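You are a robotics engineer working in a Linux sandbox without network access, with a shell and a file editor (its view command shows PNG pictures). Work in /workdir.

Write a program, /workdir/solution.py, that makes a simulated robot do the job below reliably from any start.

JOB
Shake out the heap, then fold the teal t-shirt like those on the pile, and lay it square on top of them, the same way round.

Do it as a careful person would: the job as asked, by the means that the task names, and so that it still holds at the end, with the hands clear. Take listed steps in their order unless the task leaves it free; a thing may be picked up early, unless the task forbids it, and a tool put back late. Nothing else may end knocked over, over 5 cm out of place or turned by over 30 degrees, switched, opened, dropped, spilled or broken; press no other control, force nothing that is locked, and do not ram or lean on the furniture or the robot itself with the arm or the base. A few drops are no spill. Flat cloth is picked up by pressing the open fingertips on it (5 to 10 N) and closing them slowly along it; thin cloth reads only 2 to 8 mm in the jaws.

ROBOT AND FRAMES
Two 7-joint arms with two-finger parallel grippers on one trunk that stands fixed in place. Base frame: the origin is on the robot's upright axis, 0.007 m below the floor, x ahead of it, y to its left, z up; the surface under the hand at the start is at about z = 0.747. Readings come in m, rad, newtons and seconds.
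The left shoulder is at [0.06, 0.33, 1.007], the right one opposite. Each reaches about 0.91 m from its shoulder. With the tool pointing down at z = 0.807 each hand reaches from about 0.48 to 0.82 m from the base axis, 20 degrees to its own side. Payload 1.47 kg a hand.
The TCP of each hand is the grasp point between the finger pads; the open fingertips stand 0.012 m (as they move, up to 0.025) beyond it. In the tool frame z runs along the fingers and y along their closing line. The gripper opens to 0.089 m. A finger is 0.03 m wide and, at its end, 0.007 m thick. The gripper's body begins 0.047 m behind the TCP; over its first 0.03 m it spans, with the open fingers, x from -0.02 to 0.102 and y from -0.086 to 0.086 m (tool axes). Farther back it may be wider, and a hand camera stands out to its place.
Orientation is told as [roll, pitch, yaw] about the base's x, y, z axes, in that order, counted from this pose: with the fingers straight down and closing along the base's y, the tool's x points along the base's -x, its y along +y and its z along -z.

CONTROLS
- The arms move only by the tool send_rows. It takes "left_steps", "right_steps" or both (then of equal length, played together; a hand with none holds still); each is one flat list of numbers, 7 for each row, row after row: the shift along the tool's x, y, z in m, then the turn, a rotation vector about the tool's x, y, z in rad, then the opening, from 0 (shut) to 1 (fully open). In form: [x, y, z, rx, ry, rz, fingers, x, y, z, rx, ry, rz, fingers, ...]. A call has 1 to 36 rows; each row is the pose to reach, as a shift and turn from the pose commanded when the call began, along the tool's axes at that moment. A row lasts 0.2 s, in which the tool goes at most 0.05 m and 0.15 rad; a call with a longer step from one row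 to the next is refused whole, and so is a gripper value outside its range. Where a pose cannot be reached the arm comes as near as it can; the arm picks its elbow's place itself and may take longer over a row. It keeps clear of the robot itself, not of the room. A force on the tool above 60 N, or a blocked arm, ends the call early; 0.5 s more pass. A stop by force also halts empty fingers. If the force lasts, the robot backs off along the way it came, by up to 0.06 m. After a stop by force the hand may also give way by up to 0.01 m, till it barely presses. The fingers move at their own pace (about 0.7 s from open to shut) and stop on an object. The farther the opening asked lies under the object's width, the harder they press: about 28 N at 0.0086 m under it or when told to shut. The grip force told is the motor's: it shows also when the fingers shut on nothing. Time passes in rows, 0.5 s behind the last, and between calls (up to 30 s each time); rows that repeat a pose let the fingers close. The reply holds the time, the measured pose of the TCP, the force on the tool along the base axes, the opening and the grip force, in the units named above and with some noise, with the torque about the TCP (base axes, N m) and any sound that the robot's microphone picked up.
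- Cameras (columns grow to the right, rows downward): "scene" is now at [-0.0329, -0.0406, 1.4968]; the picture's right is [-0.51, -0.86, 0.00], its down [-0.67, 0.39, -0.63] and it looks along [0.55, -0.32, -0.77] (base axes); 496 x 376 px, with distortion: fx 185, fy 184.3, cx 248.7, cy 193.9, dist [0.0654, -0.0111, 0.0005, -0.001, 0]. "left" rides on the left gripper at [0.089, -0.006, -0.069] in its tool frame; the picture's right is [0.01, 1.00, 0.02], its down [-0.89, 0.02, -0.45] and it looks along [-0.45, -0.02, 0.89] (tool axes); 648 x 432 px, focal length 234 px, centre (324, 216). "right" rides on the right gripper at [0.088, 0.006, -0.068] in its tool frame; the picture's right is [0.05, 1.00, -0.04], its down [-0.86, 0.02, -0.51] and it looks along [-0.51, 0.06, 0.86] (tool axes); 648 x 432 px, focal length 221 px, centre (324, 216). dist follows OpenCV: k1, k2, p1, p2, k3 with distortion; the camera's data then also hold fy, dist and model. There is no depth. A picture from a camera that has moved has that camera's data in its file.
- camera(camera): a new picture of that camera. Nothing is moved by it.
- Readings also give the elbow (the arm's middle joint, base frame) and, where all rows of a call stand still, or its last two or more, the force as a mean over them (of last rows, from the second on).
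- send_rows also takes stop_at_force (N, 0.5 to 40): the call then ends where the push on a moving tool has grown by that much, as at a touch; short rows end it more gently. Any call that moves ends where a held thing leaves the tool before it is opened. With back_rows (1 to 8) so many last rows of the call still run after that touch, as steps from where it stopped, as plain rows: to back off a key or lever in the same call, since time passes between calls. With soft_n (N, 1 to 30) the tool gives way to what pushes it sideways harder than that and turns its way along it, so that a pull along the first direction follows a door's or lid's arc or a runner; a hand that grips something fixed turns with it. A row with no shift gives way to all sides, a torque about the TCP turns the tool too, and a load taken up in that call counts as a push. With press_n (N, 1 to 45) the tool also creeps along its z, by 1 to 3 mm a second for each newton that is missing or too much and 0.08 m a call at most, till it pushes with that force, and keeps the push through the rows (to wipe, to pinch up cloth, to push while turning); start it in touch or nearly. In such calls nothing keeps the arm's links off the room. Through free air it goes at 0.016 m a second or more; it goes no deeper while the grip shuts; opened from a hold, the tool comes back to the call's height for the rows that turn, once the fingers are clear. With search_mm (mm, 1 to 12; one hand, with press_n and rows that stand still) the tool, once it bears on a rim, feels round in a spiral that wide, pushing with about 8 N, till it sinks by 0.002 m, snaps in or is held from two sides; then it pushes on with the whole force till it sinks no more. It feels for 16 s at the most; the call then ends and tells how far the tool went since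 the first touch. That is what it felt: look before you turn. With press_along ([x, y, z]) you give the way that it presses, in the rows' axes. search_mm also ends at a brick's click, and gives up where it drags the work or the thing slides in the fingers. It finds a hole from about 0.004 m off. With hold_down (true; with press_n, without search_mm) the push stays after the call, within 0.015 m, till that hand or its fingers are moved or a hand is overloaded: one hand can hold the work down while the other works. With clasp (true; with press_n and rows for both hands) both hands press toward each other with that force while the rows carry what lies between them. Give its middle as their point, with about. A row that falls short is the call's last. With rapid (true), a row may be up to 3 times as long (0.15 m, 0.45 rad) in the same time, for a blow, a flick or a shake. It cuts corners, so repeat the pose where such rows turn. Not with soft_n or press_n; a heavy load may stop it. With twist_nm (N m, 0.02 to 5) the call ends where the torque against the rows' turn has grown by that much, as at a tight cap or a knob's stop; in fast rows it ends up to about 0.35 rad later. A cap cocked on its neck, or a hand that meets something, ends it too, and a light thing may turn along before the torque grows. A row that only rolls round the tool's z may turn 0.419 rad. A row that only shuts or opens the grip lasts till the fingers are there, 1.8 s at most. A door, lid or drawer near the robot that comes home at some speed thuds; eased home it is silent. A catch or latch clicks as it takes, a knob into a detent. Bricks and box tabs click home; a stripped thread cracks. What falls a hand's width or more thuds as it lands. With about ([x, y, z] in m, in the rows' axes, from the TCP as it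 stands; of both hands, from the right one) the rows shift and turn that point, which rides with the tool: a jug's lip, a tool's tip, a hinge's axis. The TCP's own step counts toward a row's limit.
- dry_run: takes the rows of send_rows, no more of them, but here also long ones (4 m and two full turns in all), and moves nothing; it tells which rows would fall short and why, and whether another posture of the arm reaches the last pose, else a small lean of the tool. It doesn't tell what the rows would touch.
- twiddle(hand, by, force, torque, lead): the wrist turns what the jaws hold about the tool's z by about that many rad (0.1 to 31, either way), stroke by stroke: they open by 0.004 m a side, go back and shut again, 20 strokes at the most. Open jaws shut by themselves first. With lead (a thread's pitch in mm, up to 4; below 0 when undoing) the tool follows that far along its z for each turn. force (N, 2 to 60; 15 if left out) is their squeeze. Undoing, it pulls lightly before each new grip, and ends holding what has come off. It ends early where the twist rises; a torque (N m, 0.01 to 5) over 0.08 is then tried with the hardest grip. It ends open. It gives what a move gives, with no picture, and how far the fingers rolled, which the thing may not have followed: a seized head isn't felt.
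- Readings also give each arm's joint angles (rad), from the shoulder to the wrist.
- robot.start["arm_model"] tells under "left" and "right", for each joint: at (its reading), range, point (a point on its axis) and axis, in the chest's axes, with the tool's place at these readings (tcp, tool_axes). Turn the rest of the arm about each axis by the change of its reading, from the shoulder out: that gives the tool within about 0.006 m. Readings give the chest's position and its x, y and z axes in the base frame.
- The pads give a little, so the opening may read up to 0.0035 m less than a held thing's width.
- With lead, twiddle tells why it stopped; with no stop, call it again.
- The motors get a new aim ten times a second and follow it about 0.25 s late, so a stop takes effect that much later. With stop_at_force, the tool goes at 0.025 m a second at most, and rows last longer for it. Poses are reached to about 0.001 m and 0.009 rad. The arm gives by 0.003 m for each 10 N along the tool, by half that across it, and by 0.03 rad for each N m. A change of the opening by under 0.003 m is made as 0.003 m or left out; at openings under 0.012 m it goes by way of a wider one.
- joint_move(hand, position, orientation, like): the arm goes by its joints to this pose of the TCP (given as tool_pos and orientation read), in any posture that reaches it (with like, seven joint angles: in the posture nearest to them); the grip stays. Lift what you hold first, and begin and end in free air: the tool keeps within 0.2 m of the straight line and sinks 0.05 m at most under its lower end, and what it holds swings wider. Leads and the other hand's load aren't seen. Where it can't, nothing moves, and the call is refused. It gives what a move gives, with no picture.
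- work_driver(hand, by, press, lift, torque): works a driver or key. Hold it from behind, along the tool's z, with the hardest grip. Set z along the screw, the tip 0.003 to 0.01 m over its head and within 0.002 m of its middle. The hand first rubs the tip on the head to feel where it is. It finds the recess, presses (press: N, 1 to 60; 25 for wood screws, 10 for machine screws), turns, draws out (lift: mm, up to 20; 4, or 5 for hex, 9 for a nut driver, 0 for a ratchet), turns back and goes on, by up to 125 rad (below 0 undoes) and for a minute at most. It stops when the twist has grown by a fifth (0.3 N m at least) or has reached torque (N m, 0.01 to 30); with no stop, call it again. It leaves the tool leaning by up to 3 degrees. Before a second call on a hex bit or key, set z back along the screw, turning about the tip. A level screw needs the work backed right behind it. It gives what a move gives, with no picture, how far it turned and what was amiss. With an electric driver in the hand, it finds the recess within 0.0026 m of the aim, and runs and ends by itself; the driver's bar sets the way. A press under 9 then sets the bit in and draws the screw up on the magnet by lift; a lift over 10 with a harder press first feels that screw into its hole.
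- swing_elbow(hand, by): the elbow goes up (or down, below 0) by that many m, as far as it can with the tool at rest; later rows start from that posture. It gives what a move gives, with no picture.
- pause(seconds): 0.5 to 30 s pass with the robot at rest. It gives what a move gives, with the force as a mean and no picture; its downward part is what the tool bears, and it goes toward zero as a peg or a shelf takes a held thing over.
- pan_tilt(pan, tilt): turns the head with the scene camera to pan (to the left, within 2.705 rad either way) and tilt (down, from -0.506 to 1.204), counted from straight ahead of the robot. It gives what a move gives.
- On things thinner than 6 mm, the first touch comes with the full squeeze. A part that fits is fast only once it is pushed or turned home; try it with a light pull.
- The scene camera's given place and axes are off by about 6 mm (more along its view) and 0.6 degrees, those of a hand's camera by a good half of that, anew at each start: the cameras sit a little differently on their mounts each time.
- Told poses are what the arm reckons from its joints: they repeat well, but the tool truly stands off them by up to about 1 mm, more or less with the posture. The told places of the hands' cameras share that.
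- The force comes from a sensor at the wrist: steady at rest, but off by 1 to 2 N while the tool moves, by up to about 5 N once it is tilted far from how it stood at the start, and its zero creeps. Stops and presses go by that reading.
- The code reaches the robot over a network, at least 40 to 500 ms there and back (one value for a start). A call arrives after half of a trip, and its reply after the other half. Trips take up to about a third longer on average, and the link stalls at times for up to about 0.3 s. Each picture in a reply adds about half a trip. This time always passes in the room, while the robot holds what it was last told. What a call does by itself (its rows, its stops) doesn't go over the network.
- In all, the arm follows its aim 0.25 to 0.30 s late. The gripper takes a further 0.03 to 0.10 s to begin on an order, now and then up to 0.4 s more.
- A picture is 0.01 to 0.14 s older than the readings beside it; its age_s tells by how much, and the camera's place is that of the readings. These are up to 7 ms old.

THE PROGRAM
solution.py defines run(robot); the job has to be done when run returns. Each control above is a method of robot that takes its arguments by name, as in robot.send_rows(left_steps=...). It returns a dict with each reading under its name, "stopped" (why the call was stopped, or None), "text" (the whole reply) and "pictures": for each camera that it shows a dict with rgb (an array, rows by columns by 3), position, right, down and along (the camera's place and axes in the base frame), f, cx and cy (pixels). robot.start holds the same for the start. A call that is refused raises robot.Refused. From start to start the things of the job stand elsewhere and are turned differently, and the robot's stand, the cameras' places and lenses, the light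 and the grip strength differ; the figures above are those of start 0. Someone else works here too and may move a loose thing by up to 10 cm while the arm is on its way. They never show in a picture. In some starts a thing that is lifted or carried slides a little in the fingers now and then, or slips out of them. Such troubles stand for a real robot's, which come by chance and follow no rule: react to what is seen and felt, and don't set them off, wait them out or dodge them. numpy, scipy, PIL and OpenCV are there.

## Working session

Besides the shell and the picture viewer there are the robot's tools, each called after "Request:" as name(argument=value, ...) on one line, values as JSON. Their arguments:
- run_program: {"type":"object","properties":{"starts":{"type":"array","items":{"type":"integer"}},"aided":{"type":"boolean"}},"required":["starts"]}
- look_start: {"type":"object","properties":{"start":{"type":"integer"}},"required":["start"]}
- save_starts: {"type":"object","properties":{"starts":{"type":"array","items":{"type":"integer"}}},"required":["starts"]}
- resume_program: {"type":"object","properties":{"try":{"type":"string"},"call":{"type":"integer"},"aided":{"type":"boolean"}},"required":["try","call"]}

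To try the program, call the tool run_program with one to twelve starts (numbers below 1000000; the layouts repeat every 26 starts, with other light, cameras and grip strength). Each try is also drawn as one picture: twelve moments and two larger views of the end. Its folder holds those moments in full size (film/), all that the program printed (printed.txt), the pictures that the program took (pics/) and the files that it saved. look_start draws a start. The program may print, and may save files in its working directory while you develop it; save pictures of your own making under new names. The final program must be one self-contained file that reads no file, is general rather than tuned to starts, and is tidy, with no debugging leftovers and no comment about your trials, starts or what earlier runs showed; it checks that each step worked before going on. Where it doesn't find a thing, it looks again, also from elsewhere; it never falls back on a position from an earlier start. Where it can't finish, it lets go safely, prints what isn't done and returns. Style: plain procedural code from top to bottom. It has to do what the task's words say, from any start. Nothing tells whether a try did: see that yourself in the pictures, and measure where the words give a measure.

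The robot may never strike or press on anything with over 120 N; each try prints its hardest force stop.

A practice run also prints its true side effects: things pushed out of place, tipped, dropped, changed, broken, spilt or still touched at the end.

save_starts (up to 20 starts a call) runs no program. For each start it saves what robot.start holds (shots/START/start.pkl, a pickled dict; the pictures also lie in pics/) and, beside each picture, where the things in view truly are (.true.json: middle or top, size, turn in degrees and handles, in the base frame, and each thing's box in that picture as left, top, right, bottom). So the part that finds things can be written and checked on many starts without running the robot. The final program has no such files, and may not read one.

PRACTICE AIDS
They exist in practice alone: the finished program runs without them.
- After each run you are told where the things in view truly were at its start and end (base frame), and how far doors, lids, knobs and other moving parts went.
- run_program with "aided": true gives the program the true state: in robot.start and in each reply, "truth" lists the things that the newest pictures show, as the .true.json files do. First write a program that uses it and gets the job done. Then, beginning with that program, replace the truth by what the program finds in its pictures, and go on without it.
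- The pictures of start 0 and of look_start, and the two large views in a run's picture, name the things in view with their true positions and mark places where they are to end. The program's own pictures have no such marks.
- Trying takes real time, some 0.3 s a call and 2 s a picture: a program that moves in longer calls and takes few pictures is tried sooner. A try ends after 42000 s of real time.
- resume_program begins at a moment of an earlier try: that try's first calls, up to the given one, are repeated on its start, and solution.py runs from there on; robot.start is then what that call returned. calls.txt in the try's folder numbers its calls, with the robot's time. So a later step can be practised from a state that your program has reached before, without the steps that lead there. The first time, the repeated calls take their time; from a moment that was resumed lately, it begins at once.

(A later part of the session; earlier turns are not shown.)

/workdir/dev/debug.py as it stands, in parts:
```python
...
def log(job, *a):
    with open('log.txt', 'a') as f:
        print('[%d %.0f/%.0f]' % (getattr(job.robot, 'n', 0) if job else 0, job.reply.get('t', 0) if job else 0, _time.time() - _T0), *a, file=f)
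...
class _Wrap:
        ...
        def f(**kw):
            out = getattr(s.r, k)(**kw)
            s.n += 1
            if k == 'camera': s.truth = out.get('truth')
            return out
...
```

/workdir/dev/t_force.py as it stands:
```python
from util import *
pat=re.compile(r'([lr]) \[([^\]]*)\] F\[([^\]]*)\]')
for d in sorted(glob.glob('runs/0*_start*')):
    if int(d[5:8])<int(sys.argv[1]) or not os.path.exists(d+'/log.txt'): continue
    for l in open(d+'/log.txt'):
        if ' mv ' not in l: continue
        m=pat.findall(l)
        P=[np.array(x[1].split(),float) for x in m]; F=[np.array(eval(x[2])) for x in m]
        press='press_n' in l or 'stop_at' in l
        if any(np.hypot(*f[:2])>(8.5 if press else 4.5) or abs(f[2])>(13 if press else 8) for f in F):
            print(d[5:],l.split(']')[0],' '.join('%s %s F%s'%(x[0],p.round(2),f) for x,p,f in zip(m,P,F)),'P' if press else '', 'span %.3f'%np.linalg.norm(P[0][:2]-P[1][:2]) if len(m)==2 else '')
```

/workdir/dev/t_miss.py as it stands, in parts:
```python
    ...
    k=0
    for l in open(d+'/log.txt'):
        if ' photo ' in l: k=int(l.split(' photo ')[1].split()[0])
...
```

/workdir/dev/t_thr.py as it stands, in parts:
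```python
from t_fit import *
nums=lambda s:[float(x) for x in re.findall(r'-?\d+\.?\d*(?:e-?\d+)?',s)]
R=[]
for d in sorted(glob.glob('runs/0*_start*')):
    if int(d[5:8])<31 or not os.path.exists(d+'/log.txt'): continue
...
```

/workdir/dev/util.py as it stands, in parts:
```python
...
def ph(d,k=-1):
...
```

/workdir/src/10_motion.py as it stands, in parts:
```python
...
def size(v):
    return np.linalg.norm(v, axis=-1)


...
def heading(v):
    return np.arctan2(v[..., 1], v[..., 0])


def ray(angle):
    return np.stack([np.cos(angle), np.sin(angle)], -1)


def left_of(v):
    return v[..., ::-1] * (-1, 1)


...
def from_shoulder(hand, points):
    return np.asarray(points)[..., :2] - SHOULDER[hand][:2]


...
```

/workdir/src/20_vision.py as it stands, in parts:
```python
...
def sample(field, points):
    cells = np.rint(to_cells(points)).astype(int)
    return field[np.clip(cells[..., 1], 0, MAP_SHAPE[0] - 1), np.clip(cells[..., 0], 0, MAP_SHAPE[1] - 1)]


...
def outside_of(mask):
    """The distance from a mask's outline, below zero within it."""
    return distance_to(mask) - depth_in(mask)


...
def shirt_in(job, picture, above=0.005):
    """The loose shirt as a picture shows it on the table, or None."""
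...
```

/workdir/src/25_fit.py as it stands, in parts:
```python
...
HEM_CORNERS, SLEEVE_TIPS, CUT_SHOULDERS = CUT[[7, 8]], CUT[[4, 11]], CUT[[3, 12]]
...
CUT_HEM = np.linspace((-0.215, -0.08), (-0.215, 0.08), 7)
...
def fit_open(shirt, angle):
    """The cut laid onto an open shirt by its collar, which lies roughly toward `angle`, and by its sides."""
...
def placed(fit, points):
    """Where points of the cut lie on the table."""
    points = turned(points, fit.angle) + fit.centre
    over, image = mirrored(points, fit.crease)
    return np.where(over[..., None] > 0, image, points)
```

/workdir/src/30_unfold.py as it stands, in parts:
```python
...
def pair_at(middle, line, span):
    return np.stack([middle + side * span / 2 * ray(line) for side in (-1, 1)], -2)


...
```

```bash
cd /workdir; python3 dev/story.py 036; NOPK=1 N=300 C=6 python3 dev/ends.py 036; python3 dev/t_force.py 36
```

```text
13 s8 f9 e10 f11 ends12 lay+ ends15 lay- hem17 lay- open19(2.2,0.8,1.3,0.7) s19 ends20 lay- ends22 lay+ sleeves25 lay- hem27 lay+ open30(0.4,0.1,0.2,0.4) t t t t aim50 aim1 NEAT42(0.3,0.1,0.2,0.2) HALVE45(0.03>0.041) aim434 aim110 aim0r NEAT48(0.2,0.2,0.8,0.5) tog51(234) m52(-3,-1) PILE ON53(16,1063,0,4) c0.98
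14 s8 ends9 lay- hem11 lay+ ends13 lay+ sleeves16 lay+ hem19 lay- open22(0.4,0.4,0.1,0.4) t t t t aim2 aim1 NEAT31(0.4,0.3,0.5,0.6) miss HALVE35(0.12>0.137) aim4r aim0 NEAT37(0.1,0.6,0.2,0.7) tog40(229) m41(-11,-5) PILE ON42(14,1073,-4,-9) c0.82
15 s8 e9 ends10 lay- ends12 lay+ s14 ends15 lay- sleeves17 lay- hem19 lay- open22(0.5,1.1,0.1,0.2) sleeves22 lay+ hem25 lay- open27(0.8,0.6,0.3,0.4) t t t t aim4 aim0 NEAT37(0.3,0.2,1.6,0.8) ends38 lay- hem40 lay+ open43(0.4,0.4,0.3,1.1) hem43 lay+ open46(0.4,0.8,0.2,1.2) sleeves46 lay- hem49 lay+ open52(0.4,0.6,0.2,1.2) hem52 lay+ open55(0.4,0.5,0.2,1.5) hem55 lay+ open58(0.5,0.5,0.2,1.3) sleeves58 lay- hem61 lay+ open64(0.5,0.6,0.4,0.2) t t t t aim0 NEAT72(0.3,0.1,0.5,0.3) HALVE75(0.09>0.101) aim445 aim159 aim49 aim0 NEAT79(0.1,0.3,0.2,0.2) tog82(335) m83(-5,1) PILE ON84(11,1074,-9,-4) c0.96
16 s8 e9 f10 ends11 lay- hem13 lay- open15(1.0,1.8,0.4,0.8) sleeves15 lay+ hem18 lay- open20(0.5,0.4,0.1,0.2) t t t t aim5r aim2 NEAT31(0.0,0.4,0.5,0.5) HALVE34(0.09>0.094) aim23 aim0 NEAT36(0.4,0.5,0.3,0.5) tog39(323) m40(-1,2) PILE ON41(12,1090,-5,4) c0.98
17 s8 ends9 lay- hem11 lay- open13(0.6,1.2,0.3,0.6) sleeves13 lay+ hem15 lay- open17(0.5,0.3,0.2,0.1) t t t t aim1 NEAT25(0.6,0.9,0.4,0.4) miss HALVE29(0.12>0.143) aim1r NEAT30(0.1,0.6,0.2,0.5) tog33(180) m34(0,4) PILE ON35(9,1015,-4,7) c0.98
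18 s8 e9 ends10 lay- ends12 lay- hem14 lay- open17(0.9,1.5,0.6,0.9) sleeves17 lay+ hem19 lay- open22(0.3,0.2,0.1,0.1) t t t t aim1 NEAT34(0.1,0.2,0.7,0.3) HALVE37(0.09>0.108) aim1r NEAT38(0.1,0.3,0.3,0.1) tog41(205) m42(9,3) PILE ON43(10,1052,5,-1) c0.89
19 s8 e9 ends10 lay- sleeves12 lay- hem14 lay+ open16(1.1,0.5,0.2,0.7) sleeves16 lay- hem18 lay+ open21(0.5,0.3,0.2,0.4) t t t t aim36r aim1 NEAT31(0.4,0.1,0.5,0.4) HALVE34(0.03>0.032) aim367 aim122 aim49 aim0 NEAT38(0.0,0.7,0.3,0.4) tog41(211) m42(-3,1) PILE ON43(12,1092,8,-4) c0.99
20 s8 f9 e10 ends11 lay+ ends14 lay- sleeves17 lay- hem20 lay+ open23(0.4,0.3,0.3,0.5) t t t t aim3 aim0 NEAT34(0.7,0.1,0.3,0.3) HALVE37(0.00>-0.004) aim357 aim6 aim0 NEAT40(0.4,0.2,0.3,0.6) tog43(280) m44(2,2) PILE ON45(10,1022,9,-4) c0.80
21 s8 e9 ends10 lay+ ends12 lay+ ends14 lay- hem16 lay+ open18(0.8,0.8,0.4,1.4) sleeves18 lay- hem20 lay+ open22(0.4,0.3,0.3,0.1) t t t t aim49 aim1 NEAT31(0.7,0.7,0.5,1.1) ends32 lay- ends34 lay+ hem36 lay+ open38(2.2,2.2,1.2,2.9) hem38 lay+ open41(1.7,1.3,0.5,2.1) s41 e42 ends43 lay+ s45 e46 ends47 lay- ends49 lay+ s51 ends52 lay- hem54 lay+ open56(0.8,0.5,0.3,0.5) t t t t aim58 aim1 NEAT65(0.6,0.3,0.5,1.0) HALVE68(0.09>0.088) aim470r aim141 aim39 aim0 NEAT72(0.3,0.1,0.3,0.5) tog75(431) m76(4,-7) PILE ON77(12,1054,-2,-8) c0.96
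22 s8 ends9 lay+ hem11 lay- open13(0.7,0.5,0.3,0.1) t t t t aim2 NEAT23(0.6,0.2,1.5,0.8) e24 f25 e26 ends27 lay- ends29 lay+ s32 ends33 lay- hem35 lay+ open37(0.4,0.4,0.2,0.2) t t t t aim78 aim5 NEAT46(0.2,0.2,0.3,0.4) HALVE49(0.03>0.035) aim528 aim191 aim53 aim0 NEAT53(0.2,0.0,0.2,0.2) tog56(227) m57(9,2) PILE ON58(8,1046,-1,3) c1.00
23 s8 e9 ends10 lay+ s13 ends14 lay- hem16 lay- open18(1.2,1.9,0.6,0.4) sleeves18 lay+ hem20 lay+ open23(1.3,2.7,2.2,4.5) hem23 lay+ open26(1.1,2.2,2.5,4.4) s26 e27 ends28 lay- sleeves30 lay- hem32 lay+ open35(0.6,0.7,0.3,0.4) t t t t aim14 aim0 NEAT46(0.5,0.8,0.5,0.9) HALVE49(0.00>-0.001) aim405r aim141 aim25 aim0 NEAT53(0.1,0.3,0.2,0.5) tog56(352) m57(9,-0) PILE ON58(11,1061,4,2) c0.99
24 s8 e9 ends10 lay+ hem15 lay- open17(0.4,0.6,0.3,0.3) t t t t aim6r aim1 NEAT27(0.2,0.4,0.5,0.9) HALVE30(0.12>0.121) aim0r NEAT31(0.0,0.1,0.2,0.5) tog34(259) m35(7,7) PILE ON36(18,1054,-3,14) c0.92
```

View /workdir/view/a.png

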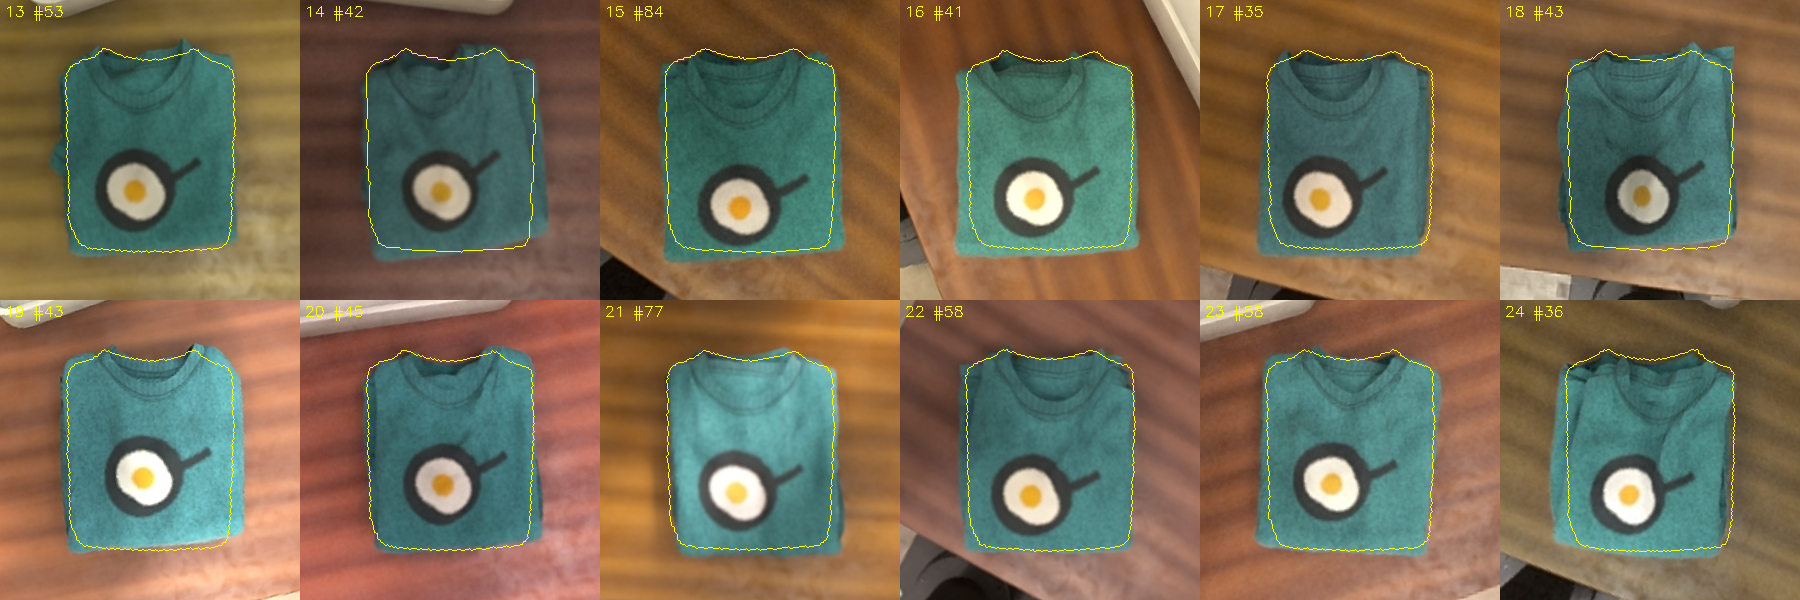

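View /workdir/runs/036_start24/film.png

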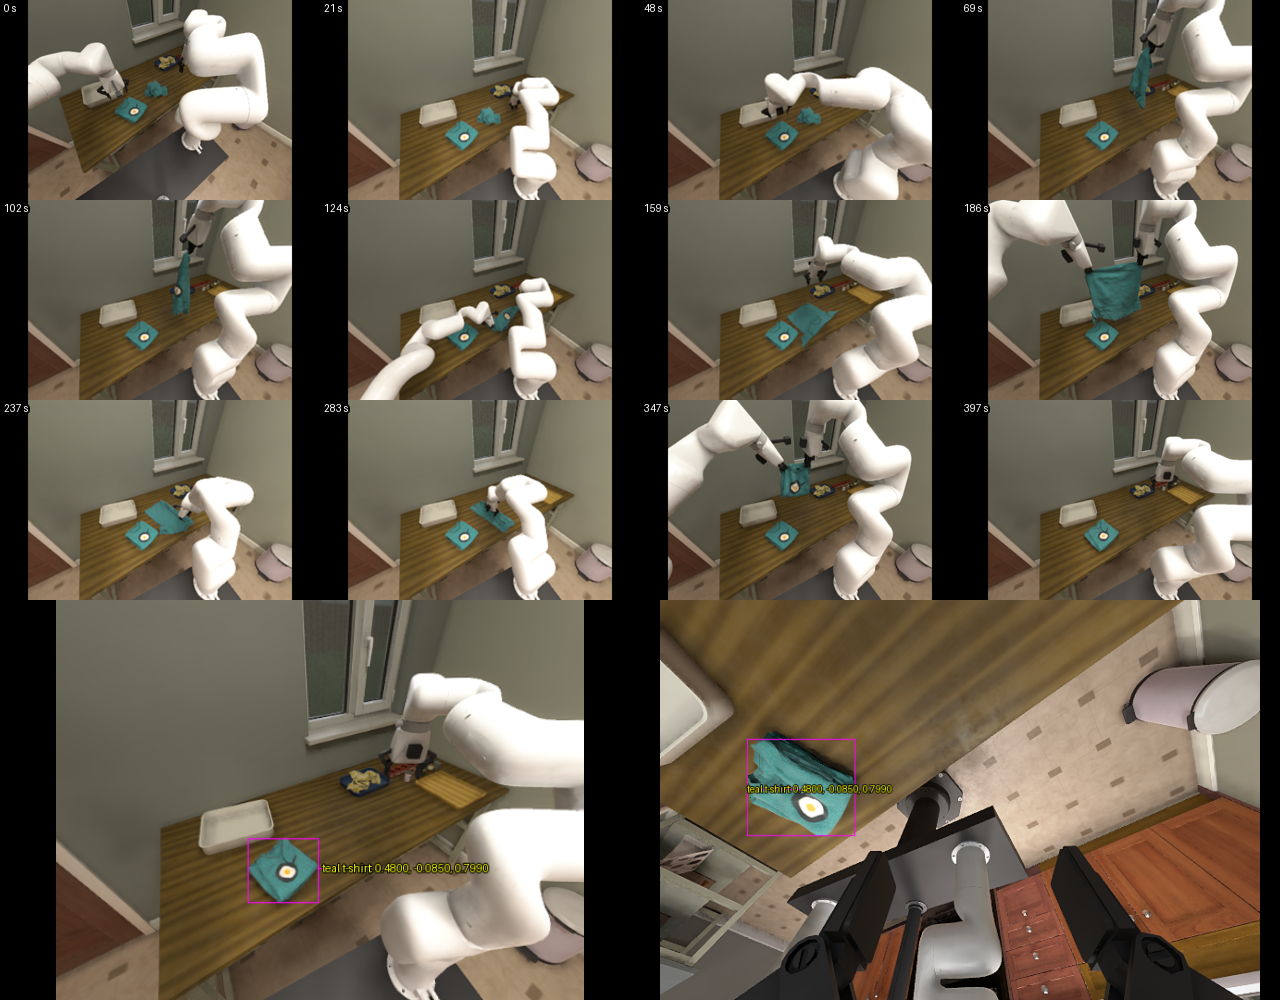

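```bash
cd /workdir && ls runs/036_start24/film; python3 - <<'EOF'
import sys; sys.path.insert(0,'dev')
from t_fit import *
P=pickle.load(gzip.open('runs/035_start239/ph039.pkl')); print(P['truth'])
P=pickle.load(gzip.open('runs/035_start239/ph007.pkl')); print([t for t in P['truth'] if 'folded' in t['name']])
EOF
```

```text
00_0s.png
01_21s.png
02_48s.png
03_69s.png
04_102s.png
05_124s.png
06_159s.png
07_186s.png
08_237s.png
09_283s.png
10_347s.png
11_397s.png
[{'name': 'teal t-shirt', 'centre': [0.428, 0.008, 0.796], 'corners': [[0.313, 0.075, 0.796], [0.365, -0.106, 0.797], [0.548, -0.056, 0.806], [0.525, 0.121, 0.786]], 'top_z': 0.815, 'own_corners': [[0.53, 0.063, 0.805], [0.533, 0.0, 0.792], [0.46, 0.011, 0.796], [0.363, 0.011, 0.793]], 'lies_open': 0.28, 'neck': [0.522, 0.045, 0.802]}, {'name': 'folded teal t-shirt', 'centre': [0.432, 0.012, 0.773], 'corners': [[0.306, 0.056, 0.774], [0.335, -0.081, 0.772], [0.538, -0.061, 0.777], [0.5, 0.121, 0.765]], 'top_z': 0.785}, {'name': 'folded teal t-shirt', 'centre': [0.436, 0.02, 0.754], 'corners': [[0.314, 0.069, 0.757], [0.336, -0.069, 0.756], [0.538, -0.058, 0.761], [0.509, 0.124, 0.762]], 'top_z': 0.765}]
[{'name': 'folded teal t-shirt', 'centre': [0.432, 0.012, 0.775], 'corners': [[0.307, 0.056, 0.775], [0.335, -0.081, 0.775], [0.538, -0.061, 0.78], [0.5, 0.121, 0.782]], 'top_z': 0.785}, {'name': 'folded teal t-shirt', 'centre': [0.436, 0.02, 0.755], 'corners': [[0.314, 0.069, 0.758], [0.336, -0.069, 0.757], [0.538, -0.058, 0.761], [0.509, 0.124, 0.762]], 'top_z': 0.765}]
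```

```bash
cd /workdir && cat > dev/t_cov.py <<'EOF'
from t_fit import *
nums=lambda s:[float(x) for x in re.findall(r'-?\d+\.?\d*(?:e-?\d+)?',s)]
R=[]
for d in sorted(glob.glob('runs/0*_start*')):
    if int(d[5:8])<33 or int(d[5:8])>35: continue
    best=0;o=None
    for l in open(d+'/log.txt'):
        if ' photo ' in l and 'own_corners' in l: T=eval(l[l.index('{'):]); best=max(best,T['lies_open'])
        if '] LAY' in l: w='+' if 'way 1' in l else '-'
        if 'OPEN?' in l: o=T['lies_open']
        if '] SIDE' in l and o: R.append((o,best,w)); o=None
print(' '.join('%.2f/%.2f%s'%r for r in sorted(R)))
EOF
python3 dev/t_cov.py; python3 dev/seq.py 0.55 9 0.34 036_start15:27,37,43,46,52,55,58 036_start21:22,31,36,38,41 036_start22:13,23 036_start23:20,21,23,26 036_start13:17,18,19 036_start14:11,12,13 036_start16:15 036_start17:13 036_start18:17
```

```text
0.81/0.81+ 0.84/0.85+ 0.85/0.85+ 0.85/0.85+ 0.87/0.87+ 0.87/0.87+ 0.87/0.87+ 0.87/0.87- 0.88/0.88+ 0.88/0.88+ 0.88/0.88+ 0.88/0.88+ 0.88/0.88- 0.88/0.88- 0.88/0.88- 0.88/0.88- 0.88/0.89+ 0.89/0.89+ 0.89/0.89+ 0.89/0.89+ 0.89/0.89- 0.89/0.89- 0.89/0.89- 0.89/0.89- 0.89/0.89- 0.89/0.89- 0.90/0.90+ 0.90/0.90+ 0.90/0.90+ 0.90/0.90- 0.90/0.90- 0.92/0.92+ 0.94/0.94+
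```

View /workdir/view/a.png

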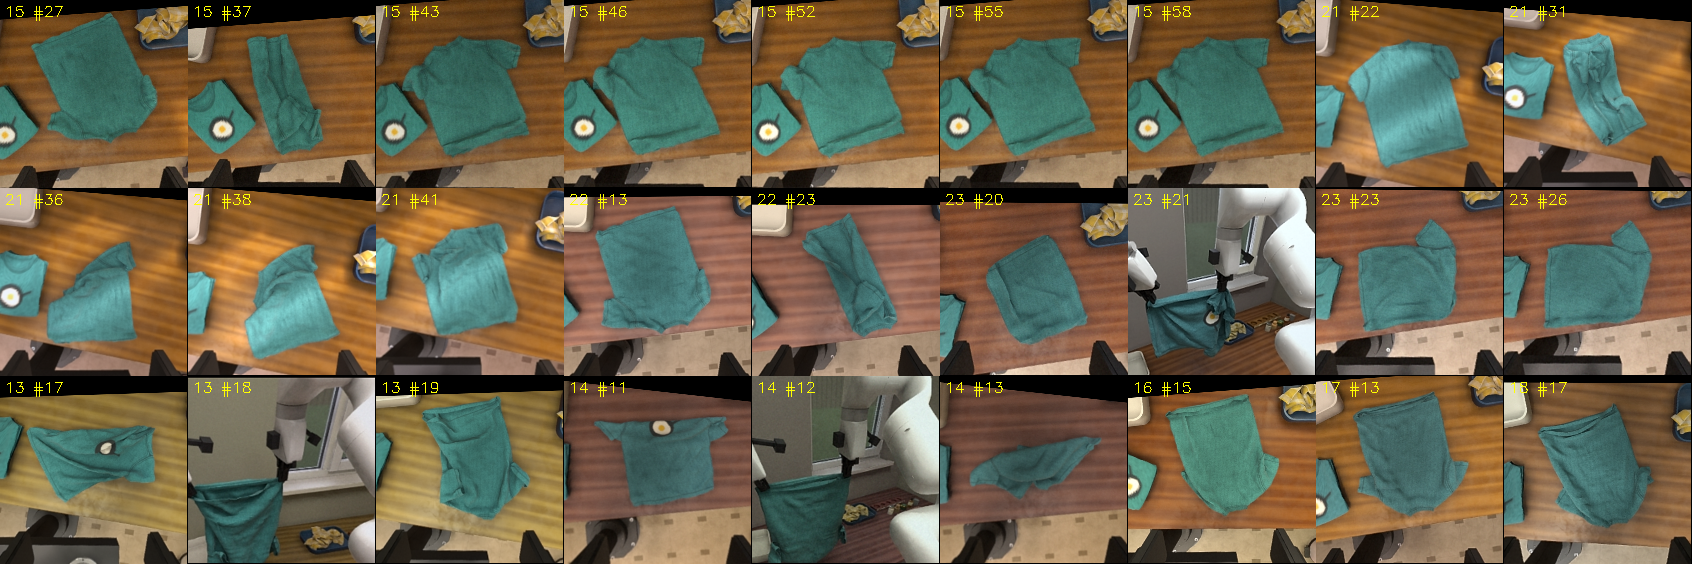

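```bash
cd /workdir && cat > dev/t_pleat.py <<'EOF'
from t_fit import *
nums=lambda s:[float(x) for x in re.findall(r'-?\d+\.?\d*(?:e-?\d+)?',s)]
R=[]
for d in sorted(glob.glob('runs/0*_start*')):
    if int(d[5:8])<int(sys.argv[1]) or not os.path.exists(d+'/log.txt'): continue
    for l in open(d+'/log.txt'):
        if ' photo ' in l: k=int(l.split(' photo ')[1].split()[0])
        if '] LAY' in l: f=nums(l.split('LAY')[1]); ts=[]
        if ' mv ' in l and 'f' in dir(): ts.append(nums(l)[1])
        if 'OPEN?' in l and f[4]==1:
            o=nums(l.split('OPEN?')[1])
            if o[4]>.006: continue
            job,p,T=ph(d[5:],k); sh=shirt_in(job,p); out=left_of(ray(f[3])); fit=fit_open(sh,heading(out)); end=np.array(f[1:3])
            st=pair_at(end+out*(f[6]-f[5]),f[3],f[7])
            hem=sample(outside_of(sh.mask),placed(fit,CUT_HEM)).mean()
            R.append((f[5],1000*((placed(fit,(-.195,0))-end)@out),1000*hem,d.split('start')[1],size(from_shoulder('left',st[0])),size(from_shoulder('right',pair_at(end,f[3],f[7])[1])),f[3],1000*sample(job.room,placed(fit,HEM_CORNERS)).min()))
for r in sorted(R): print('g%.2f land %4.0f hem %3.0f %4s L%.2f R%.2f line %.2f room %.0f'%r)
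EOF
python3 dev/t_pleat.py 33
```

```text
g-0.02 land  -73 hem  52  213 L0.88 R0.44 line -1.28 room -78
g-0.02 land  -66 hem  23  213 L0.88 R0.45 line -1.29 room -66
g-0.02 land  -65 hem  36  190 L0.85 R0.42 line -1.30 room 28
g-0.02 land  -61 hem  35   15 L0.81 R0.41 line -1.26 room -34
g-0.02 land  -60 hem  39   21 L0.88 R0.44 line -1.29 room -10
g-0.02 land  -59 hem  34  185 L0.88 R0.49 line -1.23 room -52
g-0.02 land  -57 hem  20   15 L0.81 R0.41 line -1.25 room -26
g-0.02 land  -57 hem  27   15 L0.81 R0.41 line -1.25 room -24
g-0.02 land  -49 hem  40  245 L0.88 R0.45 line -1.30 room 10
g-0.02 land  -47 hem  22  193 L0.88 R0.44 line -1.32 room 12
g-0.02 land  -46 hem  22  185 L0.88 R0.50 line -1.22 room -42
g-0.02 land  -45 hem  34  245 L0.88 R0.43 line -1.33 room 4
g-0.02 land  -45 hem  27   15 L0.81 R0.41 line -1.27 room -4
g-0.02 land  -44 hem  28   15 L0.81 R0.40 line -1.26 room -12
g-0.02 land  -42 hem  28  245 L0.88 R0.44 line -1.32 room 14
g-0.02 land  -40 hem  13  187 L0.88 R0.45 line -1.29 room -34
g-0.02 land  -39 hem  10  239 L0.88 R0.45 line -1.29 room -25
g-0.02 land  -32 hem  13  235 L0.80 R0.32 line -1.40 room 38
g-0.02 land  -32 hem  13   21 L0.88 R0.44 line -1.31 room 25
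g-0.02 land  -32 hem  11  209 L0.80 R0.33 line -1.40 room 28
g-0.02 land  -32 hem   3  234 L0.85 R0.31 line -1.53 room 11
g-0.02 land  -31 hem  -5  216 L0.85 R0.42 line -1.30 room 64
g-0.02 land  -30 hem  15   19 L0.88 R0.31 line -1.56 room 46
g-0.02 land  -28 hem  11   23 L0.86 R0.35 line -1.47 room 6
g-0.02 land  -26 hem   3   22 L0.88 R0.49 line -1.24 room -22
g-0.02 land  -26 hem   7  183 L0.80 R0.31 line -1.42 room 35
g-0.02 land  -26 hem   5  182 L0.85 R0.31 line -1.51 room 20
g-0.02 land  -24 hem   7   19 L0.88 R0.44 line -1.29 room 84
g-0.02 land  -23 hem  -2  220 L0.83 R0.37 line -1.42 room 10
g-0.02 land  -23 hem   2  216 L0.84 R0.42 line -1.29 room 66
g-0.02 land  -22 hem  -4   15 L0.80 R0.41 line -1.27 room 14
g-0.02 land  -22 hem   7   13 L0.88 R0.33 line -1.56 room -2
g-0.02 land  -22 hem  -1  210 L0.81 R0.32 line -1.44 room 12
g-0.02 land  -21 hem   0  192 L0.86 R0.31 line -1.56 room 22
g-0.02 land  -20 hem   8   20 L0.83 R0.32 line -1.51 room 14
g-0.02 land  -19 hem  -5  189 L0.88 R0.31 line -1.59 room 20
g-0.02 land  -18 hem   2  215 L0.88 R0.31 line -1.58 room 10
g-0.02 land  -17 hem   2   21 L0.88 R0.45 line -1.31 room 40
g-0.02 land  -13 hem  -7  188 L0.88 R0.33 line -1.55 room 9
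```

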